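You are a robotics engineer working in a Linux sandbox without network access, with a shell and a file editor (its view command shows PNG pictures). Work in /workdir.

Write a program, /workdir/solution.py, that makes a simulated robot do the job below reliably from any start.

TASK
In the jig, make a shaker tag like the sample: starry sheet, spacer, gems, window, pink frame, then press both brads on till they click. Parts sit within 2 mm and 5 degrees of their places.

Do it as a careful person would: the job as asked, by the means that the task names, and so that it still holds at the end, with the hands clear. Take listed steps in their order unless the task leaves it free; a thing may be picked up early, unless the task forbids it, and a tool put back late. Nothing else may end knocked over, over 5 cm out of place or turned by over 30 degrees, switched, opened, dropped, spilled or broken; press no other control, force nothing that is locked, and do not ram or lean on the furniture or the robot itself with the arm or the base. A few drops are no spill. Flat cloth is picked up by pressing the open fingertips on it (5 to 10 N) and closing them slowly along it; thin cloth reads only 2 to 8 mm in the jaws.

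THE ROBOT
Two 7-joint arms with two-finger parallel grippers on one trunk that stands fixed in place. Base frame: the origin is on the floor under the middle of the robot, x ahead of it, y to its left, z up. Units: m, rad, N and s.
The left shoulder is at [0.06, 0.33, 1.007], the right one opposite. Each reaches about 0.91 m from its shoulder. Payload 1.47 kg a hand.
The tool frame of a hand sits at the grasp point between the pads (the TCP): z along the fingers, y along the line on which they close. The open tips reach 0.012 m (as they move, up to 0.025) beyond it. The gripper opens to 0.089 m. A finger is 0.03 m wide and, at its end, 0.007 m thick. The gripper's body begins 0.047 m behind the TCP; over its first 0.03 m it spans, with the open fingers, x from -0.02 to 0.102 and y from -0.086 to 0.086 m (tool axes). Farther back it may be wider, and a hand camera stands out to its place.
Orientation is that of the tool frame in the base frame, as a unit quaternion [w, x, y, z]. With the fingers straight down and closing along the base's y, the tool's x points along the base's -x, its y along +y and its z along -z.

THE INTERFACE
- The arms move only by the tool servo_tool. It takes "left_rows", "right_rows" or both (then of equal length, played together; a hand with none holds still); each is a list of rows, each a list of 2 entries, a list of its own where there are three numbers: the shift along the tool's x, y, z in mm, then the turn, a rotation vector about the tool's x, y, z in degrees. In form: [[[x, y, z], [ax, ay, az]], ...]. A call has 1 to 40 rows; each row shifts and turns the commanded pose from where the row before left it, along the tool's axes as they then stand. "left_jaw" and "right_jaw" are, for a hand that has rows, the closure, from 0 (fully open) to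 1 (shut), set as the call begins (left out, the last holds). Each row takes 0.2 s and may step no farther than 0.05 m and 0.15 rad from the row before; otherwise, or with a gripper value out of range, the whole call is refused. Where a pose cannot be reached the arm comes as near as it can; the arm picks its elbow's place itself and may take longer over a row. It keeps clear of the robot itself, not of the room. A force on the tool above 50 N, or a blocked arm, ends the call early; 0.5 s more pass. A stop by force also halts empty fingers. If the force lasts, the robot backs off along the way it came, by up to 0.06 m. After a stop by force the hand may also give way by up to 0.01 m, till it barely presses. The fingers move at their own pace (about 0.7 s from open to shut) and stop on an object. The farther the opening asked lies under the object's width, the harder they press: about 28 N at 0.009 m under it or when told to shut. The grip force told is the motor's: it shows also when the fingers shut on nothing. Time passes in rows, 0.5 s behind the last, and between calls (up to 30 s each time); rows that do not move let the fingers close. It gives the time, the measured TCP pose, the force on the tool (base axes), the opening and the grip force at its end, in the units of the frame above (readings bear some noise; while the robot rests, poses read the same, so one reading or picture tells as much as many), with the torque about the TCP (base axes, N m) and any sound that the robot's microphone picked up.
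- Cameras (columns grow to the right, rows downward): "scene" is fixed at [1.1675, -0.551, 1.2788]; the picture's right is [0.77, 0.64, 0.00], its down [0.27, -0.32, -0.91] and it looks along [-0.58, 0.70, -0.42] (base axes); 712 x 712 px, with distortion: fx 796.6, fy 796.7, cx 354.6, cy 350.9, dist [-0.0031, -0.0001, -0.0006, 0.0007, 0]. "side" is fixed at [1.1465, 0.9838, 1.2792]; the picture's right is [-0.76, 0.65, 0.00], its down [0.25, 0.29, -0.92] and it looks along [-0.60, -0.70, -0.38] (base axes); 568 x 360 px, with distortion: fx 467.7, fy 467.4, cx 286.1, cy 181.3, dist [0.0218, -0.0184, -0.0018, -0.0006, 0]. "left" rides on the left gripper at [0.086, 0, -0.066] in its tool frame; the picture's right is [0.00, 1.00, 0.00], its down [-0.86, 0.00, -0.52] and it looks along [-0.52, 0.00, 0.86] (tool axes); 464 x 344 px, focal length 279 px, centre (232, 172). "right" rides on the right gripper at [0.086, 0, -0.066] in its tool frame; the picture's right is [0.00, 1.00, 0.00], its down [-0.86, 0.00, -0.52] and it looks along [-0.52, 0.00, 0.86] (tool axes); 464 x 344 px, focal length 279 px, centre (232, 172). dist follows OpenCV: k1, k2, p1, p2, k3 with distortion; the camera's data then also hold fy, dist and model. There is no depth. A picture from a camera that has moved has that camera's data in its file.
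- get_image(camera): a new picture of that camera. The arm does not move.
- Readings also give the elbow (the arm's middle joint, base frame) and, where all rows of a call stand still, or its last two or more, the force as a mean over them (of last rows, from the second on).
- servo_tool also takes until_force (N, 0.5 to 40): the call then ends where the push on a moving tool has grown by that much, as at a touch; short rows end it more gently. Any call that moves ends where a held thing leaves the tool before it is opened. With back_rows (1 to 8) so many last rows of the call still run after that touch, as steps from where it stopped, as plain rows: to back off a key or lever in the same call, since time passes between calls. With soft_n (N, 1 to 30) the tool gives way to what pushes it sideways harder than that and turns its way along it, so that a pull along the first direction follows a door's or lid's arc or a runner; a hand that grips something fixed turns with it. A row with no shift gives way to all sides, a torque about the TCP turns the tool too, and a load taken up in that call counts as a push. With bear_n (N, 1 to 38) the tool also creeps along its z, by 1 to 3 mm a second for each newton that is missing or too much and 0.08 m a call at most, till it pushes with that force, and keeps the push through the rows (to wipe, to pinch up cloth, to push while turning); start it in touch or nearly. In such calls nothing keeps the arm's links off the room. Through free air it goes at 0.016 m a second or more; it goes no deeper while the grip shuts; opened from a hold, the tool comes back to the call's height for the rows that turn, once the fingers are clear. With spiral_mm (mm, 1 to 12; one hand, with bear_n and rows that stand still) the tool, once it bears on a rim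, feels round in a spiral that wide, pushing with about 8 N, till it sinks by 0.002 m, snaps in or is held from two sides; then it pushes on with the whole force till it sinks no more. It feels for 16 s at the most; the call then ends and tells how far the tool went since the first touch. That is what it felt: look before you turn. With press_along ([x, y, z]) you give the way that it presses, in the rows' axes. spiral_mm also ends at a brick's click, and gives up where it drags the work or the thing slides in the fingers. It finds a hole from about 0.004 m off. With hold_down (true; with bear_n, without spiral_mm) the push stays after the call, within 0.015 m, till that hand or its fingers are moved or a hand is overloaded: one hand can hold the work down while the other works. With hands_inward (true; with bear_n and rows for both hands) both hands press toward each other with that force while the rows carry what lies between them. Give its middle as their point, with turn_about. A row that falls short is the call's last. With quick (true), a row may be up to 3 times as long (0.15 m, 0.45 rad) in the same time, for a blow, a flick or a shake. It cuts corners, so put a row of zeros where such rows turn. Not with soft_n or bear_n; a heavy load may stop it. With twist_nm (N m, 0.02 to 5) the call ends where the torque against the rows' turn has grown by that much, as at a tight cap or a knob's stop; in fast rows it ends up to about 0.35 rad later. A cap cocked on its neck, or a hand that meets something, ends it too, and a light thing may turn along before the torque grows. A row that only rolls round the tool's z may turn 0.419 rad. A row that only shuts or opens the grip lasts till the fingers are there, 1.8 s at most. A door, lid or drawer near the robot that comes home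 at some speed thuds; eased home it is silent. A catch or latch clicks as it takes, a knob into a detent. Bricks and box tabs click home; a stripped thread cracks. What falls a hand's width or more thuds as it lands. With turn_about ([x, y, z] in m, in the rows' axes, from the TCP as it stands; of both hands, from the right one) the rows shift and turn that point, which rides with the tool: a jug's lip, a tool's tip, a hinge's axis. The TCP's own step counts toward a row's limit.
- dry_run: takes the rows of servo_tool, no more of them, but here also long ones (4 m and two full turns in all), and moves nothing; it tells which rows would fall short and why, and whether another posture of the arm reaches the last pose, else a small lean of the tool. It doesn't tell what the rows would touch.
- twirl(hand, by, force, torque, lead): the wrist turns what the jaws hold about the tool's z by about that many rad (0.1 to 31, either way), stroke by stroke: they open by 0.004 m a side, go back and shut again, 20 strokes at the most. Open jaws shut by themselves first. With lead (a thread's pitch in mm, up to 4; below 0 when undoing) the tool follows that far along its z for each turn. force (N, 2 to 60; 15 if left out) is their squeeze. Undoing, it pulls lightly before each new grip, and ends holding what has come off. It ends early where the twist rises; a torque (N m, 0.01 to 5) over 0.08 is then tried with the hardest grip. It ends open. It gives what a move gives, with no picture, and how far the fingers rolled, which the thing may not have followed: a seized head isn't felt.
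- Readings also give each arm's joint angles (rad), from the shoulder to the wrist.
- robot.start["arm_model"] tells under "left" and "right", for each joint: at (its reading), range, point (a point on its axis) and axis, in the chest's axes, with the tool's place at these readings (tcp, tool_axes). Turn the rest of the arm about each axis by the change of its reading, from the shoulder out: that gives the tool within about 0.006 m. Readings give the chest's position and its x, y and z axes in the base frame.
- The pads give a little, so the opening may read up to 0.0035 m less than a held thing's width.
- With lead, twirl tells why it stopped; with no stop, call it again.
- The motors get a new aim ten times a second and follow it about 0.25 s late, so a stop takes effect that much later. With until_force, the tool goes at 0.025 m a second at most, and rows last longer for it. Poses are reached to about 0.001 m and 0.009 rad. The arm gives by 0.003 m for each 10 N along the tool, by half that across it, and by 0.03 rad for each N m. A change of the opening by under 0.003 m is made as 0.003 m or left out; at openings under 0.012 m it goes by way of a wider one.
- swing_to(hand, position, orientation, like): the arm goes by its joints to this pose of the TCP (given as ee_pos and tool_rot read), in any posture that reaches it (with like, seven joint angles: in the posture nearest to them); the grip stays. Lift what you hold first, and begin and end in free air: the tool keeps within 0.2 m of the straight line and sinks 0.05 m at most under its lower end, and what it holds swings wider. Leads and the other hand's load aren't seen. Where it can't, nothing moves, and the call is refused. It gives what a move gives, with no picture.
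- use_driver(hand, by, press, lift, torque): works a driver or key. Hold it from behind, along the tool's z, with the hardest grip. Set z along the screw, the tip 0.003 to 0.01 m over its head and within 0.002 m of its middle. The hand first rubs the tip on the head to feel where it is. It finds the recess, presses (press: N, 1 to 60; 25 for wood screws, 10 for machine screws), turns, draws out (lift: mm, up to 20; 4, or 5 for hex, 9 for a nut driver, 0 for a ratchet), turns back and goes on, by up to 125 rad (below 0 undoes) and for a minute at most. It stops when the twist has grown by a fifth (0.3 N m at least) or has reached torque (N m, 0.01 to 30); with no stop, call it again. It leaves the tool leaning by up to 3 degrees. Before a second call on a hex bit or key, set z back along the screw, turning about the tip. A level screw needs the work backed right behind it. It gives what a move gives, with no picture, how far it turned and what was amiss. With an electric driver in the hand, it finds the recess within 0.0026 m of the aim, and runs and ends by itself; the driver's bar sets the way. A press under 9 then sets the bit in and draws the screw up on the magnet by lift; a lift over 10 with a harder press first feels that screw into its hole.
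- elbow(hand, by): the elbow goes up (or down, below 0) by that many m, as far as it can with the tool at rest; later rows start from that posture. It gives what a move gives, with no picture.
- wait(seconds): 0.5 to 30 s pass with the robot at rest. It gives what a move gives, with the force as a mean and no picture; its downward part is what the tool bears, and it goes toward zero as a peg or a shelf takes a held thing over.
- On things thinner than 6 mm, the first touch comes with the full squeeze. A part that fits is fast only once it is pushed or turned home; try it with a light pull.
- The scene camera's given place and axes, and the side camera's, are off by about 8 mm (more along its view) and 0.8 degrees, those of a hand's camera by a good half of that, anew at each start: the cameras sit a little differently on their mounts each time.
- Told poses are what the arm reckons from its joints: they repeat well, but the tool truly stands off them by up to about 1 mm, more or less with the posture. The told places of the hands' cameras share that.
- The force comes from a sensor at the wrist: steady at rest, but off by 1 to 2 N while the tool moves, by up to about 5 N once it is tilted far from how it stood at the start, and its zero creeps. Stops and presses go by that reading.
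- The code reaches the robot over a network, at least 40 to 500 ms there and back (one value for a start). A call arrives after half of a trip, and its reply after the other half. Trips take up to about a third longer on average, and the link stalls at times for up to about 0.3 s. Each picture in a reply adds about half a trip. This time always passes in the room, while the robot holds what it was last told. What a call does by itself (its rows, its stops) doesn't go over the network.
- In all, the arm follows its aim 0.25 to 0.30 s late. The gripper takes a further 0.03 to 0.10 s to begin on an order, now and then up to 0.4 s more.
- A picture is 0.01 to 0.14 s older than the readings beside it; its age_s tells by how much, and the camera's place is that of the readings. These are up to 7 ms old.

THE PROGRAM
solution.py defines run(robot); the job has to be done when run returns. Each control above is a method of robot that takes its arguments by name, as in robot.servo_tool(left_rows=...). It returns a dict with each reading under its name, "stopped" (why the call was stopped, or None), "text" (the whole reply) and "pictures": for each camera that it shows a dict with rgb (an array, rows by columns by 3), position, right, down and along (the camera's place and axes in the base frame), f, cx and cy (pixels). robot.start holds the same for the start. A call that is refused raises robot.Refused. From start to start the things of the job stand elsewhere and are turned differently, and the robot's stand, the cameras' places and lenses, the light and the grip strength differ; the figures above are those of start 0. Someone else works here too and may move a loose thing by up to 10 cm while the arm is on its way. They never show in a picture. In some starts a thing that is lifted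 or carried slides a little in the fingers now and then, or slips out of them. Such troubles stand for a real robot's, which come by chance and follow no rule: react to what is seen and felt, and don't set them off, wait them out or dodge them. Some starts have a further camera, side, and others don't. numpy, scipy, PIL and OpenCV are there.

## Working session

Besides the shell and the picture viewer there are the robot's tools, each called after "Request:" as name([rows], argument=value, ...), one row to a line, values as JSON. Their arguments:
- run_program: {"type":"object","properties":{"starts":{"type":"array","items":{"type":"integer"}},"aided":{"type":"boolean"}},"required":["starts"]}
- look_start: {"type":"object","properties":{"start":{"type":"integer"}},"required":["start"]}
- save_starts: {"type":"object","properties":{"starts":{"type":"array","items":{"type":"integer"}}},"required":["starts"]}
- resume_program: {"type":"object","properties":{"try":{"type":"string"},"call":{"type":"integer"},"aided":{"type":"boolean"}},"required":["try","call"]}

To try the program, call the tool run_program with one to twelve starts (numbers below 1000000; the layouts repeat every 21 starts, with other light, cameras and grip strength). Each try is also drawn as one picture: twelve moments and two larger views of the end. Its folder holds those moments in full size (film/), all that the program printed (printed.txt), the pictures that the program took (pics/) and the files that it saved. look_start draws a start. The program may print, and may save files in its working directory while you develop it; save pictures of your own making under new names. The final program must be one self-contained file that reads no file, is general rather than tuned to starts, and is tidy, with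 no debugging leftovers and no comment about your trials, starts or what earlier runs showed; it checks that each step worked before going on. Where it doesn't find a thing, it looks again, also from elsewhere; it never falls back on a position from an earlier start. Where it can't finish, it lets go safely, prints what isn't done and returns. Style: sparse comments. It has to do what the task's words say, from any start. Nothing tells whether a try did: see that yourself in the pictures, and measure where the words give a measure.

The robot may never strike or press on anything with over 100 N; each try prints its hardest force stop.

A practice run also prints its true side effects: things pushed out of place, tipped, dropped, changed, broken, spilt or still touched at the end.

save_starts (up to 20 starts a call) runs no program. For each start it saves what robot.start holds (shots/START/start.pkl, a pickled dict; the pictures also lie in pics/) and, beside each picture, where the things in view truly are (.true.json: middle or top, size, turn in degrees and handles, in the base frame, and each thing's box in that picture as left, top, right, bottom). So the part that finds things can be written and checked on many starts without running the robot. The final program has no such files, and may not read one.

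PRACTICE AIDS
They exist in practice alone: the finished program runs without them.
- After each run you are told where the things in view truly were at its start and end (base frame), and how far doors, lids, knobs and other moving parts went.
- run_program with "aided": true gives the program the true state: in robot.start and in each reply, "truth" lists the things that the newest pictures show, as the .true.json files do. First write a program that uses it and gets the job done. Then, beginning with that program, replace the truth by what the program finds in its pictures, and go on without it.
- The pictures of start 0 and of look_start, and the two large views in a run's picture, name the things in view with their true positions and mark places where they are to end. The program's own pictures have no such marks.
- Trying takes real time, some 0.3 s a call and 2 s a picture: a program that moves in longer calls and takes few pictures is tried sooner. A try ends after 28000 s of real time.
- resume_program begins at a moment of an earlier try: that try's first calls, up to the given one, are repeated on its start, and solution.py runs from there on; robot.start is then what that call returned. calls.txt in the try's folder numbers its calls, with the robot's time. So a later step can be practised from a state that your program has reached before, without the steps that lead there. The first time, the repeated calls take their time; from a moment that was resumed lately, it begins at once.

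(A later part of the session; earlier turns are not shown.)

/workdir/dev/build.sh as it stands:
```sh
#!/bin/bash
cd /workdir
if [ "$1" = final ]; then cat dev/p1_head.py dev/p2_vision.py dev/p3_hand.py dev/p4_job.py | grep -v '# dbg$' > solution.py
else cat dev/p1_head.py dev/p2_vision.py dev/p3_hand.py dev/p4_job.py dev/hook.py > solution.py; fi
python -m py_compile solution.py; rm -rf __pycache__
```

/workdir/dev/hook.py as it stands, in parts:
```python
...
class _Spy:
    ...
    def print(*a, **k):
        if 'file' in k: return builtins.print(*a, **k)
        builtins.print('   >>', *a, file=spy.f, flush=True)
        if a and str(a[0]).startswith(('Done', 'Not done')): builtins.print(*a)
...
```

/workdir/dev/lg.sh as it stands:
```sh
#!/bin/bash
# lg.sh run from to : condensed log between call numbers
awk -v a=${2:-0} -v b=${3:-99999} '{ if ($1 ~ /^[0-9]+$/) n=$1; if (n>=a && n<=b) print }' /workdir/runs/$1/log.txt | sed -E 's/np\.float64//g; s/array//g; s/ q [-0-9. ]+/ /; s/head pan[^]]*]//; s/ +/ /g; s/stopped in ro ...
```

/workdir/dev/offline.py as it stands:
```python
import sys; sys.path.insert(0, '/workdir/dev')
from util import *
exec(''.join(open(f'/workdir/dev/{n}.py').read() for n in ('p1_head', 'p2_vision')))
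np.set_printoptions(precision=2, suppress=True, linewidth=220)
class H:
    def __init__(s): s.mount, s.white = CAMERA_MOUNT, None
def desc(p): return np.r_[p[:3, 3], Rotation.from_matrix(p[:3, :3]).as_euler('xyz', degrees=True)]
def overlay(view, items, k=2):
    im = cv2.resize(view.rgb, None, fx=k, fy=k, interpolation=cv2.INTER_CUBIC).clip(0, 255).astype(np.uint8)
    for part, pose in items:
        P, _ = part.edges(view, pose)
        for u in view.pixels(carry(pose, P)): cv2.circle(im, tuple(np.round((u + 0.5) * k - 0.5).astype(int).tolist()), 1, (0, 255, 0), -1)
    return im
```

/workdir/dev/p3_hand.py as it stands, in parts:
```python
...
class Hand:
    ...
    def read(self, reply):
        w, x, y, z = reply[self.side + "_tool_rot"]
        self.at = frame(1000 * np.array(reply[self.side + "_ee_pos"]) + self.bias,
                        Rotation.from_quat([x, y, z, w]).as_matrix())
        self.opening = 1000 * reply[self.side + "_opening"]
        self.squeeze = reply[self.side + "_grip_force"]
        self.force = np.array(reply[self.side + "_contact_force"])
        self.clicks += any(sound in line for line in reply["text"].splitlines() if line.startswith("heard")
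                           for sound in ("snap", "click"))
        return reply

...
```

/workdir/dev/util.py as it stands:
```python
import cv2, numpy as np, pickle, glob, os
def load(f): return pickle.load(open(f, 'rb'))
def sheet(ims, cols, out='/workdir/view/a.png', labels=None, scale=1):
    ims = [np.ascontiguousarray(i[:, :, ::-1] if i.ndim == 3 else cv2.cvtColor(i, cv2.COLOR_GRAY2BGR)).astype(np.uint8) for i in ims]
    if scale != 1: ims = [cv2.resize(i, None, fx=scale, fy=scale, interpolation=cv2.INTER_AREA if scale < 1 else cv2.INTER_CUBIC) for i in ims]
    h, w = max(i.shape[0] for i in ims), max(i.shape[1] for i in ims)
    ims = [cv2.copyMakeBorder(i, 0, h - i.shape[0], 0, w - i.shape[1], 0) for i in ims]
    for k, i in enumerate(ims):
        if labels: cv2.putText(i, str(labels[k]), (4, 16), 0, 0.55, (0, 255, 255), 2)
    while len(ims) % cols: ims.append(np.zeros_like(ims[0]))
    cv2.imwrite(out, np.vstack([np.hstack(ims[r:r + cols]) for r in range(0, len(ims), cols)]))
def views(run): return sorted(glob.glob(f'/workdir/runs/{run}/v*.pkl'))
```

Request:
run_program(starts=[0,2,5], aided=true)

```text
start 0: the program crashed; ended at 11 s after 6 calls; force stops 0; side effects: none; picture: runs/016_start0/film.png
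truly, at the start (base frame, m): starry sheet middle [0.683, -0.118, 0.773], turned -70.0 degrees; thick spacer middle [0.646, 0.428, 0.778], turned -67.0 degrees; clear window middle [0.653, -0.033, 0.773], turned -70.0 degrees; front frame middle [0.681, 0.345, 0.773], turned -67.0 degrees; red gem middle [0.659, 0.256, 0.768], turned -67.0 degrees; gold gem middle [0.76, 0.299, 0.768], turned -67.0 degrees; green gem middle [0.709, 0.278, 0.768], turned -67.0 degrees; brass brad middle [0.68, -0.197, 0.769], turned -70.0 degrees; brass brad middle [0.736, -0.176, 0.769], turned -70.0 degrees; brad tray middle [0.678, -0.104, 0.765], turned -70.0 degrees
truly, at the end (base frame, m): starry sheet middle [0.683, -0.118, 0.773], turned -70.0 degrees; thick spacer middle [0.646, 0.428, 0.778], turned -67.0 degrees; clear window middle [0.653, -0.033, 0.773], turned -70.0 degrees; front frame middle [0.681, 0.345, 0.773], turned -67.0 degrees; red gem middle [0.659, 0.256, 0.768], turned -67.0 degrees; gold gem middle [0.76, 0.299, 0.768], turned -67.0 degrees; green gem middle [0.709, 0.278, 0.768], turned -67.0 degrees; brass brad middle [0.68, -0.197, 0.769], turned -70.0 degrees; brass brad middle [0.736, -0.176, 0.769], turned -70.0 degrees; brad tray middle [0.678, -0.104, 0.765], turned -70.0 degrees; gem tray middle [0.675, 0.359, 0.765], turned -67.0 degrees; tag back middle [0.701, 0.12, 0.78], turned -90.0 degrees; tag jig middle [0.695, 0.12, 0.764], turned -90.0 degrees; sample tag middle [0.924, 0.067, 0.825], turned -72.0 degrees; press cover plate middle [1.003, -0.289, 0.801], turned to 0.0 degrees (shut 0.0, open 108.0); press bed middle [1.005, -0.288, 0.794], slid to 0.0 (shut 0.0, open 0.25)
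truly, parts that move: press cover plate turns from 0 (shut) to 108 (open) degrees: 0 at the start, 0 to 0 on the way, 0 at the end; press bed slides from 0 (shut) to 250 (open) mm: 0 at the start, 0 to 0 on the way, 0 at the end
Traceback (most recent call last):
  File "solution.py", line 1087, in run
    _run(spy)
    ~~~~^^^^^
  File "solution.py", line 1042, in run
    job.do()
    ~~~~~~^^
  File "solution.py", line 1015, in do
    gems = self.read_sample(self.find_jig())
                            ~~~~~~~~~~~~~^^
  File "solution.py", line 712, in find_jig
    self.surveys.append(self.look_at(np.array([x, y, self.level]), 330))
                        ~~~~~~~~~~~~^^^^^^^^^^^^^^^^^^^^^^^^^^^^^^^^^^^
  File "solution.py", line 659, in look_at
    return hand.look()
           ~~~~~~~~~^^
  File "solution.py", line 553, in look
    view = View(self, self.read(self.robot.get_image(camera=self.side))["pictures"][self.side])
                      ~~~~~~~~~^^^^^^^^^^^^^^^^^^^^^^^^^^^^^^^^^^^^^^^^
  File "solution.py", line 492, in read
    w, x, y, z = reply[self.side + "_tool_rot"]
                 ~~~~~^^^^^^^^^^^^^^^^^^^^^^^^^
KeyError: 'right_tool_rot'

start 2: the program crashed; ended at 11 s after 6 calls; force stops 0; side effects: none; picture: runs/016_start2/film.png
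truly, at the start (base frame, m): starry sheet middle [0.718, -0.06, 0.773], turned -80.0 degrees; thick spacer middle [0.693, 0.461, 0.778], turned -97.0 degrees; clear window middle [0.702, 0.028, 0.773], turned -80.0 degrees; front frame middle [0.683, 0.371, 0.773], turned -97.0 degrees; red gem middle [0.62, 0.305, 0.768], turned -97.0 degrees; gold gem middle [0.729, 0.292, 0.768], turned -97.0 degrees; green gem middle [0.674, 0.299, 0.768], turned -97.0 degrees; brass brad middle [0.702, -0.138, 0.769], turned -80.0 degrees; brass brad middle [0.761, -0.127, 0.769], turned -80.0 degrees
truly, at the end (base frame, m): starry sheet middle [0.718, -0.06, 0.773], turned -80.0 degrees; thick spacer middle [0.693, 0.461, 0.778], turned -97.0 degrees; clear window middle [0.702, 0.028, 0.773], turned -80.0 degrees; front frame middle [0.683, 0.371, 0.773], turned -97.0 degrees; red gem middle [0.62, 0.305, 0.768], turned -97.0 degrees; gold gem middle [0.729, 0.292, 0.768], turned -97.0 degrees; green gem middle [0.674, 0.299, 0.768], turned -97.0 degrees; brass brad middle [0.702, -0.138, 0.769], turned -80.0 degrees; brass brad middle [0.761, -0.127, 0.769], turned -80.0 degrees; brad tray middle [0.716, -0.046, 0.765], turned -80.0 degrees; gem tray middle [0.684, 0.386, 0.765], turned -97.0 degrees; tag back middle [0.751, 0.17, 0.78], turned -90.0 degrees; tag jig middle [0.745, 0.17, 0.764], turned -90.0 degrees
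Traceback (most recent call last):
  File "solution.py", line 1087, in run
    _run(spy)
    ~~~~^^^^^
  File "solution.py", line 1042, in run
    job.do()
    ~~~~~~^^
  File "solution.py", line 1015, in do
    gems = self.read_sample(self.find_jig())
                            ~~~~~~~~~~~~~^^
  File "solution.py", line 712, in find_jig
    self.surveys.append(self.look_at(np.array([x, y, self.level]), 330))
                        ~~~~~~~~~~~~^^^^^^^^^^^^^^^^^^^^^^^^^^^^^^^^^^^
  File "solution.py", line 659, in look_at
    return hand.look()
           ~~~~~~~~~^^
  File "solution.py", line 553, in look
    view = View(self, self.read(self.robot.get_image(camera=self.side))["pictures"][self.side])
                      ~~~~~~~~~^^^^^^^^^^^^^^^^^^^^^^^^^^^^^^^^^^^^^^^^
  File "solution.py", line 492, in read
    w, x, y, z = reply[self.side + "_tool_rot"]
                 ~~~~~^^^^^^^^^^^^^^^^^^^^^^^^^
KeyError: 'right_tool_rot'

start 5: the program crashed; ended at 12 s after 6 calls; force stops 0; side effects: none; picture: runs/016_start5/film.png
truly, at the start (base frame, m): starry sheet middle [0.718, -0.107, 0.773], turned -74.0 degrees; thick spacer middle [0.722, 0.485, 0.778], turned -109.0 degrees; clear window middle [0.693, -0.02, 0.773], turned -74.0 degrees; front frame middle [0.693, 0.399, 0.773], turned -109.0 degrees; red gem middle [0.617, 0.348, 0.768], turned -109.0 degrees; gold gem middle [0.721, 0.313, 0.768], turned -109.0 degrees; green gem middle [0.669, 0.33, 0.768], turned -109.0 degrees; brass brad middle [0.71, -0.185, 0.769], turned -74.0 degrees; brass brad middle [0.767, -0.169, 0.769], turned -74.0 degrees; tag back middle [0.701, 0.17, 0.78], turned -90.0 degrees; tag jig middle [0.695, 0.17, 0.764], turned -90.0 degrees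; gem tray middle [0.697, 0.414, 0.765], turned -109.0 degrees
truly, at the end (base frame, m): starry sheet middle [0.718, -0.107, 0.773], turned -74.0 degrees; thick spacer middle [0.722, 0.485, 0.778], turned -109.0 degrees; clear window middle [0.693, -0.02, 0.773], turned -74.0 degrees; front frame middle [0.693, 0.399, 0.773], turned -109.0 degrees; red gem middle [0.617, 0.348, 0.768], turned -109.0 degrees; gold gem middle [0.721, 0.313, 0.768], turned -109.0 degrees; green gem middle [0.669, 0.33, 0.768], turned -109.0 degrees; brass brad middle [0.71, -0.185, 0.769], turned -74.0 degrees; brass brad middle [0.767, -0.169, 0.769], turned -74.0 degrees; brad tray middle [0.714, -0.092, 0.765], turned -74.0 degrees; gem tray middle [0.697, 0.414, 0.765], turned -109.0 degrees; tag back middle [0.701, 0.17, 0.78], turned -90.0 degrees; tag jig middle [0.695, 0.17, 0.764], turned -90.0 degrees; sample tag middle [0.892, 0.116, 0.825], turned -88.0 degrees; press cover plate middle [1.003, -0.239, 0.801], turned to 0.0 degrees (shut 0.0, open 108.0); press bed middle [1.005, -0.238, 0.794], slid to 0.0 (shut 0.0, open 0.25)
truly, parts that move: press cover plate turns from 0 (shut) to 108 (open) degrees: 0 at the start, 0 to 0 on the way, 0 at the end; press bed slides from 0 (shut) to 250 (open) mm: 0 at the start, 0 to 0 on the way, 0 at the end
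Traceback (most recent call last):
  File "solution.py", line 1087, in run
    _run(spy)
    ~~~~^^^^^
  File "solution.py", line 1042, in run
    job.do()
    ~~~~~~^^
  File "solution.py", line 1015, in do
    gems = self.read_sample(self.find_jig())
                            ~~~~~~~~~~~~~^^
  File "solution.py", line 712, in find_jig
    self.surveys.append(self.look_at(np.array([x, y, self.level]), 330))
                        ~~~~~~~~~~~~^^^^^^^^^^^^^^^^^^^^^^^^^^^^^^^^^^^
  File "solution.py", line 659, in look_at
    return hand.look()
           ~~~~~~~~~^^
  File "solution.py", line 553, in look
    view = View(self, self.read(self.robot.get_image(camera=self.side))["pictures"][self.side])
                      ~~~~~~~~~^^^^^^^^^^^^^^^^^^^^^^^^^^^^^^^^^^^^^^^^
  File "solution.py", line 492, in read
    w, x, y, z = reply[self.side + "_tool_rot"]
                 ~~~~~^^^^^^^^^^^^^^^^^^^^^^^^^
KeyError: 'right_tool_rot'
```

```bash
cd /workdir/dev && python - <<'E'
s=open('p3_hand.py').read()
s=s.replace('''self.read(self.robot.get_image(camera=self.side))''','''self.listen(self.robot.get_image(camera=self.side))''')
s=s.replace('''        self.force = np.array(reply[self.side + "_contact_force"])
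''','''        return self.listen(reply)

    def listen(self, reply):
''')
open('p3_hand.py','w').write(s)
E
./build.sh; sed -n 15,36p p3_hand.py
```

```text
        self.mount, self.white = CAMERA_MOUNT, None
        self.back = None
        self.bias = np.zeros(3)
        self.clicks = 0
        self.read(robot.start)

    def read(self, reply):
        w, x, y, z = reply[self.side + "_tool_rot"]
        self.at = frame(1000 * np.array(reply[self.side + "_ee_pos"]) + self.bias,
                        Rotation.from_quat([x, y, z, w]).as_matrix())
        self.opening = 1000 * reply[self.side + "_opening"]
        self.squeeze = reply[self.side + "_grip_force"]
        return self.listen(reply)

    def listen(self, reply):
        self.clicks += any(sound in line for line in reply["text"].splitlines() if line.startswith("heard")
                           for sound in ("snap", "click"))
        return reply

    def bearing(self, point):
        return np.degrees(np.arctan2(point[1] - self.shoulder[1], point[0] - self.shoulder[0]))
```

Request:
run_program(starts=[0,2,5,1,3,4], aided=true)

```text
start 0: the program ran to its end; ended at 572 s after 412 calls; force stops 0; side effects: none; picture: runs/017_start0/film.png
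truly, at the start (base frame, m): starry sheet middle [0.683, -0.118, 0.773], turned -70.0 degrees; thick spacer middle [0.646, 0.428, 0.778], turned -67.0 degrees; clear window middle [0.653, -0.033, 0.773], turned -70.0 degrees; front frame middle [0.681, 0.345, 0.773], turned -67.0 degrees; red gem middle [0.659, 0.256, 0.768], turned -67.0 degrees; gold gem middle [0.76, 0.299, 0.768], turned -67.0 degrees; green gem middle [0.709, 0.278, 0.768], turned -67.0 degrees; brass brad middle [0.68, -0.197, 0.769], turned -70.0 degrees; brass brad middle [0.736, -0.176, 0.769], turned -70.0 degrees; brad tray middle [0.678, -0.104, 0.765], turned -70.0 degrees
truly, at the end (base frame, m): starry sheet middle [0.69, 0.12, 0.771], turned -90.0 degrees; thick spacer middle [0.689, 0.12, 0.778], turned -90.0 degrees; clear window middle [0.689, 0.12, 0.785], turned -90.0 degrees; front frame middle [0.689, 0.12, 0.787], turned -90.0 degrees; red gem middle [0.723, 0.12, 0.777], turned -80.0 degrees; gold gem middle [0.689, 0.119, 0.777], turned -82.0 degrees; green gem middle [0.656, 0.119, 0.777], turned -82.0 degrees; brass brad middle [0.75, 0.12, 0.795], turned -49.0 degrees; brass brad middle [0.628, 0.12, 0.795], turned -43.0 degrees; gem tray middle [0.675, 0.359, 0.765], turned -67.0 degrees; paper sheet middle [0.881, 0.655, 0.761], its own corners [[0.86, 0.782, 0.759], [0.757, 0.688, 0.759], [0.902, 0.528, 0.762], [1.005, 0.622, 0.762]], 100% lying open; paper sheet middle [0.884, 0.66, 0.761], its own corners [[0.86, 0.786, 0.759], [0.759, 0.69, 0.759], [0.907, 0.533, 0.762], [1.009, 0.629, 0.762]], 100% lying open
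truly, parts that move: press cover plate turns from 0 (shut) to 108 (open) degrees: 0 at the start, 0 to 0 on the way, 0 at the end; press bed slides from 0 (shut) to 250 (open) mm: 0 at the start, 0 to 0 on the way, 0 at the end; cover of the winter card turns from 0 (shut) to 170 (open) degrees: -0 at the start, -0 to -0 on the way, -0 at the end
Done: the tag is assembled and both brads clicked.

start 2: the program ran to its end; ended at 346 s after 277 calls; force stops 0; side effects: none; picture: runs/017_start2/film.png
truly, at the start (base frame, m): starry sheet middle [0.718, -0.06, 0.773], turned -80.0 degrees; thick spacer middle [0.693, 0.461, 0.778], turned -97.0 degrees; clear window middle [0.702, 0.028, 0.773], turned -80.0 degrees; front frame middle [0.683, 0.371, 0.773], turned -97.0 degrees; red gem middle [0.62, 0.305, 0.768], turned -97.0 degrees; gold gem middle [0.729, 0.292, 0.768], turned -97.0 degrees; green gem middle [0.674, 0.299, 0.768], turned -97.0 degrees; brass brad middle [0.702, -0.138, 0.769], turned -80.0 degrees; brass brad middle [0.761, -0.127, 0.769], turned -80.0 degrees
truly, at the end (base frame, m): starry sheet middle [0.74, 0.169, 0.771], turned -90.0 degrees; thick spacer middle [0.74, 0.169, 0.778], turned -90.0 degrees; clear window middle [0.702, 0.028, 0.773], turned -80.0 degrees; front frame middle [0.683, 0.371, 0.773], turned -96.0 degrees; red gem middle [0.774, 0.17, 0.777], turned -111.0 degrees; gold gem middle [0.729, 0.292, 0.768], turned -96.0 degrees; green gem middle [0.675, 0.299, 0.768], turned -96.0 degrees; brass brad middle [0.702, -0.138, 0.769], turned -80.0 degrees; brass brad middle [0.761, -0.127, 0.769], turned -80.0 degrees; gem tray middle [0.685, 0.386, 0.765], turned -96.0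 degrees
truly, parts that move: cover of the winter card turns from 0 (shut) to 170 (open) degrees: -0 at the start, -0 to -0 on the way, -0 at the end; press cover plate turns from 0 (shut) to 108 (open) degrees: 0 at the start, 0 to 0 on the way, 0 at the end; press bed slides from 0 (shut) to 250 (open) mm: 0 at the start, 0 to 0 on the way, 0 at the end
Not done: the red gem could not be put in its place.

start 5: the program ran to its end; ended at 296 s after 197 calls; force stops 0; side effects: none; picture: runs/017_start5/film.png
truly, at the start (base frame, m): starry sheet middle [0.718, -0.107, 0.773], turned -74.0 degrees; thick spacer middle [0.722, 0.485, 0.778], turned -109.0 degrees; clear window middle [0.693, -0.02, 0.773], turned -74.0 degrees; front frame middle [0.693, 0.399, 0.773], turned -109.0 degrees; red gem middle [0.617, 0.348, 0.768], turned -109.0 degrees; gold gem middle [0.721, 0.313, 0.768], turned -109.0 degrees; green gem middle [0.669, 0.33, 0.768], turned -109.0 degrees; brass brad middle [0.71, -0.185, 0.769], turned -74.0 degrees; brass brad middle [0.767, -0.169, 0.769], turned -74.0 degrees; tag back middle [0.701, 0.17, 0.78], turned -90.0 degrees; tag jig middle [0.695, 0.17, 0.764], turned -90.0 degrees; gem tray middle [0.697, 0.414, 0.765], turned -109.0 degrees
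truly, at the end (base frame, m): starry sheet middle [0.718, -0.107, 0.773], turned -74.0 degrees; thick spacer middle [0.722, 0.485, 0.778], turned -109.0 degrees; clear window middle [0.693, -0.02, 0.773], turned -74.0 degrees; front frame middle [0.693, 0.399, 0.773], turned -109.0 degrees; red gem middle [0.617, 0.348, 0.768], turned -109.0 degrees; gold gem middle [0.721, 0.313, 0.768], turned -109.0 degrees; green gem middle [0.669, 0.33, 0.768], turned -109.0 degrees; brass brad middle [0.71, -0.185, 0.769], turned -74.0 degrees; brass brad middle [0.767, -0.169, 0.769], turned -74.0 degrees; gem tray middle [0.697, 0.414, 0.765], turned -109.0 degrees; tag back middle [0.701, 0.17, 0.78], turned -90.0 degrees; tag jig middle [0.695, 0.17, 0.764], turned -90.0 degrees
truly, parts that move: press cover plate turns from 0 (shut) to 108 (open) degrees: 0 at the start, 0 to 0 on the way, 0 at the end; press bed slides from 0 (shut) to 250 (open) mm: 0 at the start, 0 to 0 on the way, 0 at the end; cover of the winter card turns from 0 (shut) to 170 (open) degrees: -0 at the start, -0 to -0 on the way, -0 at the end
Not done: the starry sheet was not found within reach.

start 1: the program ran to its end; ended at 373 s after 300 calls; force stops 0; side effects: none; picture: runs/017_start1/film.png
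truly, at the start (base frame, m): starry sheet middle [0.61, -0.192, 0.773], turned -86.0 degrees; thick spacer middle [0.641, 0.343, 0.778], turned -90.0 degrees; clear window middle [0.605, -0.102, 0.773], turned -86.0 degrees; front frame middle [0.641, 0.253, 0.773], turned -90.0 degrees; red gem middle [0.585, 0.18, 0.768], turned -90.0 degrees; gold gem middle [0.695, 0.179, 0.768], turned -90.0 degrees; green gem middle [0.64, 0.18, 0.768], turned -90.0 degrees; brass brad middle [0.585, -0.266, 0.769], turned -86.0 degrees; brass brad middle [0.645, -0.262, 0.769], turned -86.0 degrees; brad tray middle [0.609, -0.177, 0.765], turned -86.0 degrees; tag back middle [0.651, 0.07, 0.78], turned -90.0 degrees; tag jig middle [0.645, 0.07, 0.764], turned -90.0 degrees; gem tray middle [0.641, 0.268, 0.765], turned -90.0 degrees
truly, at the end (base frame, m): starry sheet middle [0.612, -0.193, 0.773], turned -86.0 degrees; thick spacer middle [0.641, 0.343, 0.778], turned -90.0 degrees; clear window middle [0.605, -0.102, 0.773], turned -86.0 degrees; front frame middle [0.641, 0.253, 0.773], turned -90.0 degrees; red gem middle [0.585, 0.18, 0.768], turned -90.0 degrees; gold gem middle [0.695, 0.179, 0.768], turned -90.0 degrees; green gem middle [0.64, 0.18, 0.768], turned -90.0 degrees; brass brad middle [0.585, -0.266, 0.769], turned -86.0 degrees; brass brad middle [0.645, -0.262, 0.769], turned -86.0 degrees; gem tray middle [0.641, 0.268, 0.765], turned -90.0 degrees; paper sheet middle [0.831, 0.605, 0.761], its own corners [[0.81, 0.732, 0.759], [0.707, 0.638, 0.759], [0.852, 0.478, 0.762], [0.955, 0.572, 0.762]], 100% lying open; paper sheet middle [0.834, 0.61, 0.761], its own corners [[0.81, 0.736, 0.759], [0.709, 0.64, 0.759], [0.857, 0.483, 0.762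], [0.959, 0.579, 0.762]], 100% lying open; brad tray middle [0.61, -0.177, 0.765], turned -86.0 degrees
truly, parts that move: cover of the winter card turns from 0 (shut) to 170 (open) degrees: -0 at the start, -0 to -0 on the way, -0 at the end; press cover plate turns from 0 (shut) to 108 (open) degrees: 0 at the start, 0 to 0 on the way, 0 at the end; press bed slides from 0 (shut) to 250 (open) mm: 0 at the start, 0 to 0 on the way, 0 at the end
Not done: the starry sheet would not go over the posts.

start 3: the program ran to its end; ended at 312 s after 252 calls; force stops 0; side effects: none; picture: runs/017_start3/film.png
truly, at the start (base frame, m): starry sheet middle [0.653, -0.184, 0.773], turned -79.0 degrees; thick spacer middle [0.618, 0.376, 0.778], turned -73.0 degrees; clear window middle [0.636, -0.096, 0.773], turned -79.0 degrees; front frame middle [0.644, 0.29, 0.773], turned -73.0 degrees; red gem middle [0.613, 0.204, 0.768], turned -73.0 degrees; gold gem middle [0.718, 0.236, 0.768], turned -73.0 degrees; green gem middle [0.666, 0.22, 0.768], turned -73.0 degrees; brass brad middle [0.638, -0.261, 0.769], turned -79.0 degrees; brass brad middle [0.697, -0.25, 0.769], turned -79.0 degrees; gem tray middle [0.64, 0.304, 0.765], turned -73.0 degrees; brad tray middle [0.65, -0.169, 0.765], turned -79.0 degrees; tag back middle [0.701, 0.07, 0.78], turned -90.0 degrees
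truly, at the end (base frame, m): starry sheet middle [0.691, 0.07, 0.771], turned -90.0 degrees; thick spacer middle [0.69, 0.07, 0.778], turned -90.0 degrees; clear window middle [0.636, -0.096, 0.773], turned -79.0 degrees; front frame middle [0.645, 0.29, 0.773], turned -73.0 degrees; red gem middle [0.725, 0.07, 0.777], turned -83.0 degrees; gold gem middle [0.718, 0.236, 0.768], turned -73.0 degrees; green gem middle [0.666, 0.22, 0.768], turned -73.0 degrees; brass brad middle [0.638, -0.261, 0.769], turned -79.0 degrees; brass brad middle [0.697, -0.25, 0.769], turned -79.0 degrees; gem tray middle [0.64, 0.304, 0.765], turned -73.0 degrees; paper sheet middle [0.881, 0.605, 0.761], its own corners [[0.86, 0.732, 0.759], [0.757, 0.638, 0.759], [0.902, 0.478, 0.762], [1.005, 0.572, 0.762]], 100% lying open; paper sheet middle [0.884, 0.61, 0.761], its own corners [[0.86, 0.736, 0.759], [0.759, 0.64, 0.759], [0.907, 0.483, 0.762], [1.009, 0.579, 0.762]], 100% lying open; brad tray middle [0.65, -0.169, 0.765], turned -79.0 degrees
truly, parts that move: cover of the winter card turns from 0 (shut) to 170 (open) degrees: -0 at the start, -0 to -0 on the way, -0 at the end; press cover plate turns from 0 (shut) to 108 (open) degrees: 0 at the start, 0 to 0 on the way, 0 at the end; press bed slides from 0 (shut) to 250 (open) mm: 0 at the start, 0 to 0 on the way, 0 at the end
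Not done: the red gem could not be put in its place.

start 4: the program ran to its end; ended at 474 s after 365 calls; force stops 0; side effects: none; picture: runs/017_start4/film.png
truly, at the start (base frame, m): starry sheet middle [0.648, -0.171, 0.773], turned -73.0 degrees; thick spacer middle [0.7, 0.39, 0.778], turned -92.0 degrees; clear window middle [0.622, -0.085, 0.773], turned -73.0 degrees; front frame middle [0.697, 0.3, 0.773], turned -92.0 degrees; red gem middle [0.64, 0.229, 0.768], turned -92.0 degrees; gold gem middle [0.75, 0.225, 0.768], turned -92.0 degrees; green gem middle [0.695, 0.227, 0.768], turned -92.0 degrees; brass brad middle [0.64, -0.249, 0.769], turned -73.0 degrees; brass brad middle [0.697, -0.232, 0.769], turned -73.0 degrees; brad tray middle [0.643, -0.156, 0.765], turned -73.0 degrees; tag back middle [0.701, 0.07, 0.78], turned -90.0 degrees; tag jig middle [0.695, 0.07, 0.764], turned -90.0 degrees
truly, at the end (base frame, m): starry sheet middle [0.689, 0.071, 0.771], turned -90.0 degrees; thick spacer middle [0.69, 0.071, 0.778], turned -90.0 degrees; clear window middle [0.689, 0.071, 0.785], turned -90.0 degrees; front frame middle [0.689, 0.071, 0.787], turned -90.0 degrees; red gem middle [0.724, 0.07, 0.777], turned -101.0 degrees; gold gem middle [0.69, 0.071, 0.777], turned -101.0 degrees; green gem middle [0.656, 0.07, 0.777], turned -101.0 degrees; brass brad middle [0.628, 0.07, 0.795], turned -45.0 degrees; brass brad middle [0.75, 0.07, 0.795], turned -50.0 degrees; gem tray middle [0.698, 0.315, 0.765], turned -92.0 degrees; paper sheet middle [0.881, 0.605, 0.761], its own corners [[0.86, 0.732, 0.759], [0.757, 0.638, 0.759], [0.902, 0.478, 0.762], [1.005, 0.572, 0.762]], 100% lying open;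 paper sheet middle [0.884, 0.61, 0.761], its own corners [[0.86, 0.736, 0.759], [0.759, 0.64, 0.759], [0.907, 0.483, 0.762], [1.009, 0.579, 0.762]], 100% lying open; brad tray middle [0.643, -0.156, 0.765], turned -73.0 degrees
truly, parts that move: cover of the winter card turns from 0 (shut) to 170 (open) degrees: -0 at the start, -0 to -0 on the way, -0 at the end; press cover plate turns from 0 (shut) to 108 (open) degrees: 0 at the start, 0 to 0 on the way, 0 at the end; press bed slides from 0 (shut) to 250 (open) mm: 0 at the start, 0 to 0 on the way, 0 at the end; floating hinge of the press cover slides from 0 (shut) to 1 (open) mm: -0.3 at the start, -0.3 to -0.3 on the way, -0.3 at the end
Done: the tag is assembled and both brads clicked.
```

```bash
cd /workdir/dev; python summ.py 017 | cut -c1-600
```

```text
== 017_start0
 call 691.0 119.4 770.3 -0.0 e0.97 calr 689.7 119.4 770.9 0.1 e1.00 S
60 starry r L22 flF-5.93 h71(-0.2 -0.1 0.2 1.5 -0.3 0.1 s0.55) g(0.3 -1.3 -0.5 -0.1 s0.78) h77(-0.1 -0.2 1.3 -1.5 0.4 0.1 s0.39) d8.6 dn(-0.0 0.6 3.7) R(0.3 0.9 -0.3 s0.79)
89 spacer l L10 flF-8.73 g(1.1 -1.4 -1.9 -0.1 s0.58) d8.6 dn(-0.4 0.4 1.8) R(-0.7 0.3 2.1 s0.96)
122 red ge l L0 flT-1.26 g(-0.7 0.6 1.8 0.1 s0.91) dn(0.2 -0.2 8.7) R(0.0 0.1 0.0 s0.73)
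151 gold g l L0 flT0.89 h159(0.9 -0.3 -0.0 s0.39) g(0.1 -0.2 0.2 -0.0 s0.90) dn(-0.1 -0.3 7.8) R(-0.3 -0.5 0.0 s0.84)
186 green  l L0 flT-0.09 g(-0.1 0.2 -0.2 0.0 s0.91) dn(0.4 0.2 8.3) R(0.5 -0.2 0.0 s0.74)
215 window l L10 flF-4.69 g(-0.1 -0.3 -0.0 -0.2 s0.75) d8.6 dn(-0.2 0.3 2.4) R(-0.0 0.1 0.1 s0.99)
243 pink f l L10 flF-5.95 g(0.1 0.6 0.0 0.1 s0.54) d6.0 dn(0.1 0.1 3.0) R(-0.1 -0.0 -0.3 s0.96)
274 brad r r L30 flT-0.27 g(0.3 -0.7 -1.8 0.0 s0.86) d3.5 dn(0.1 -0.0 2.5) R(-0.1 -0.1 1.0 s0.58)
296 PRESS left 8 t0.1 b15:-0.2 b25:-0.5 [snap@307] b32:-1.9 [out of reach@308] [out of reach@309] [out of reach@310]
318 brad r r L6 flF-0.69 h326(0.9 -0.5 -0.0 s0.62) [out of reach@327] g(-2.6 1.6 0.9 0.2 s0.42) d-1.1 d-2.5 h351(-1.8 0.8 -0.0 s0.49) d-0.1 d0.1 d0.1 d0.5 d4.3 dn(-1.2 -0.8 1.7) R(0.3 -1.2 1.0 s0.59)
397 PRESS left 0 t0.4 b15:0.1 b25:-0.1 [snap@408] b32:-1.0 !410 Done: the tag is assembled and both brads clicked.
== 017_start1
 call 639.4 70.5 770.4 0.0 e1.00 calr 640.1 70.0 770.5 -0.2 e1.00 S
57 starry r L10 flF-5.89 g(0.6 3.4 -5.8 0.2 s0.61) d-4.7 d-5.0 d-4.7 d-4.6 d-5.0 d-5.0 d-4.7 d-4.5 d-4.8 d-4.5 d-4.6 d-4.6 d-4.7 d-4.7 d-4.7 d-3.6 [out of reach@239] [out of reach@242] [out of reach@245] d-2.0 [out of reach@253] [out of reach@256] [out of reach@259] [out of reach@262] d-4.2 [out of reach@267] [out of reach@270] [out of reach@273] [out of reach@276] d-4.6 [out of reach@281] [out of reach@284] [out of reach@287] [out of reach@290] d-3.3 !294 Not done: the starry sheet would not go over the p
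== 017_start2
 call 740.4 171.0 769.8 -0.0 e1.00 calr 741.2 169.9 771.0 -0.0 e1.00 S
54 starry l L22 flF-5.99 g(0.0 0.1 0.4 0.1 s0.70) d7.1 dn(-0.6 -0.4 2.1) R(-0.6 -0.0 -0.4 s0.70)
80 spacer l L10 flF-7.15 g(-0.6 0.1 -0.5 0.1 s0.60) d9.1 dn(1.0 -0.7 -0.7) R(0.8 -0.4 0.1 s0.98)
110 red ge l L6 flT-0.28 g(0.7 -0.3 -0.2 -0.1 s0.96) dn(0.4 0.7 10.0) dn(-0.3 -0.3 9.6) R(-0.6 0.3 0.0 s0.71) R(-0.5 0.3 0.0 s0.72) R(-0.6 0.2 0.0 s0.74)
152 red ge l L9 flT10.92 !155 BLOCKED !155 PICK FAILED
238 red ge l L15 flT12.73 !241 BLOCKED !241 PICK FAILED
249 red ge l L12 flT12.97 !252 BLOCKED !252 PICK FAILED
260 red ge l L9 flT12.17 !263 BLOCKED !263 PICK FAILED
271 red ge l L9 flT11.72 !274 BLOCKED !274 PICK FAILED !275 Not done: the red gem could not be put in its plac
== 017_start3
 call 689.6 70.1 770.6 -0.0 e1.00 calr 691.3 71.9 770.4 0.0 e1.00 S
57 starry r L13 flF-5.01 g(-0.1 -0.4 0.2 -0.0 s0.74) h77(0.0 0.3 -0.4 -2.0 -0.2 -0.1 s0.49) d8.1 dn(0.3 0.6 1.6) R(0.1 0.7 -0.2 s0.88)
89 spacer l L10 flF-7.81 g(0.6 1.3 0.1 0.1 s0.65) d9.6 dn(-1.2 -0.1 -0.6) R(-1.0 -0.5 -0.2 s0.94)
125 red ge l L3 flT-0.2 g(-0.7 -0.1 -0.2 0.2 s0.89) dn(0.3 0.2 9.1) R(0.6 -0.2 0.0 s0.73) R(0.7 -0.2 0.0 s0.69) R(0.2 -0.4 0.0 s0.69)
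184 red ge l L3 flT9.97 !187 BLOCKED !187 PICK FAILED
195 red ge l L6 flT13.15 !198 BLOCKED !198 PICK FAILED
206 red ge l L6 flT10.13 !209 BLOCKED !209 PICK FAILED
226 red ge l L3 flT9.62 !229 BLOCKED !229 PICK FAILED
246 red ge l L3 flT10.35 !249 BLOCKED !249 PICK FAILED !250 Not done: the red gem could not be put in its plac
== 017_start4
 call 690.9 72.4 770.9 0.2 e0.91 calr 691.7 71.0 771.5 0.1 e1.00 S
57 starry r L13 flF-4.07 g(0.0 -0.3 0.0 -0.2 s0.77) h74(-0.0 0.2 0.1 -1.8 -0.1 -0.0 s0.54) h77(-0.0 -0.2 -0.1 1.7 -0.0 -0.0 s0.50) h80(-0.1 0.2 0.2 -1.7 -0.3 -0.0 s0.52) d8.6 dn(0.0 -0.2 3.0) R(0.2 0.4 -0.1 s0.75)
95 spacer l L10 flF-8.09 g(0.4 0.2 -0.3 0.2 s0.46) d8.2 dn(0.2 0.1 0.2) R(0.5 0.4 0.3 s0.94)
125 red ge l L3 flT-0.82 g(0.5 0.4 0.1 -0.1 s0.91) dn(0.6 0.2 9.0) R(0.7 -0.1 0.0 s0.80)
154 gold g l L0 flT-0.64 g(-0.0 0.1 0.1 0.1 s0.83) dn(0.3 0.2 8.1) R(1.0 -0.1 0.0 s0.94)
183 green  l L0 flT0.26 g(0.1 0.2 -0.3 -0.1 s0.81) dn(0.6 -0.6 8.5) dn(0.2 -0.5 8.6) R(0.8 -0.6 0.0 s0.82)
228 window l L10 flF-4.63 g(-0.0 -0.2 0.3 -0.2 s0.74) d8.0 dn(0.3 -0.0 3.0) R(0.1 -0.0 0.1 s0.96)
253 pink f l L10 flF-5.93 g(-0.1 0.1 -0.2 0.2 s0.48) d6.2 dn(0.0 -0.8 2.8) R(0.1 -0.5 -0.1 s0.98)
284 brad r r L24 flT-0.98 g(0.8 0.2 -0.1 0.6 s0.97) d4.2 dn(-0.1 0.4 1.8) R(-0.4 0.0 1.0 s0.61)
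309 PRESS left 12 t0.6 b15:0.1 [snap@319] b25:-1.1
330 brad r r L0 flT0.3 [out of reach@339] g(-1.2 0.2 -0.4 -0.1 s0.60) d4.7 dn(0.2 0.9 1.3) R(-0.6 0.2 1.0 s0.56)
352 PRESS left 0 t-0.1 [snap@361] b15:-1.2 !363 Done: the tag is assembled and both brads clicked.
== 017_start5
 call 689.9 168.5 770.6 0.1 e1.00 calr 689.9 168.4 770.7 0.0 e1.00 S !195 Not done: the starry sheet was not found within re
```

```bash
cd /workdir/dev && ./lg.sh 017_start1 57 72 | grep -E "IMG|>>"; ./lg.sh 017_start2 134 146 | grep -E "IMG|>>"; python - <<'E'
from offline import *
fs=[('017_start1',68),('017_start0',71),('017_start0',100),('017_start2',140),('017_start3',152),('017_start0',329)]
ims=[]
for r,n in fs:
    f=min(views(r),key=lambda f:abs(int(f[-7:-4])-n)); print(f); ims.append(255*(load(f)['rgb']/255)**0.7)
sheet(ims,3)
E
```

```text
57 IMG right
 >> spot starry sheet 0.86 [ 609.94 -191.58 773.05 0.35 -0.31 3.6 ]
 >> PUT starry sheet right [ 609.94 -191.58 773.05 0.35 -0.31 3.6 ] lean 10
 >> floor False -5.89 767.2
65 IMG right
 >> hold change [-0.03 -0.05 -0.24 -0.74 -0.5 -0.14] 0.72
68 IMG right
 >> hold change [-0.02 0.13 0. -0.83 0.03 0.01] 0.67
 >> register [ 0.55 3.44 -5.81 -0.22 0.14 0.25] 0.61
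71 IMG right
 >> hold change [ 0.06 -0.02 0.17 -0.26 -0.06 -0.02] 0.6
134 IMG left
 >> hold change [ 0.11 0. -0. 0. -0. -0. ] 0.6
 >> align [-0.14 -0.27 -0.44 0.07 -0.27 0.19]
 >> down [-0.28 -0.26 9.64 0.06 0.43 -0.23]
140 IMG left
 >> RESULT red gem [-0.63 0.28 0. 0. 0. -0. ] 0.71 False
143 IMG left
 >> RESULT red gem [-0.53 0.32 0. 0. 0. -0. ] 0.72 False
146 IMG left
 >> RESULT red gem [-0.64 0.19 0. 0. 0. -0. ] 0.74 False
 >> spot red gem []
 >> spot red gem [(([620.49, 305.28, 763.99]), 0.49)]
/workdir/runs/017_start1/v068.pkl
/workdir/runs/017_start0/v071.pkl
/workdir/runs/017_start0/v100.pkl
/workdir/runs/017_start2/v140.pkl
/workdir/runs/017_start3/v151.pkl
/workdir/runs/017_start0/v329.pkl
```

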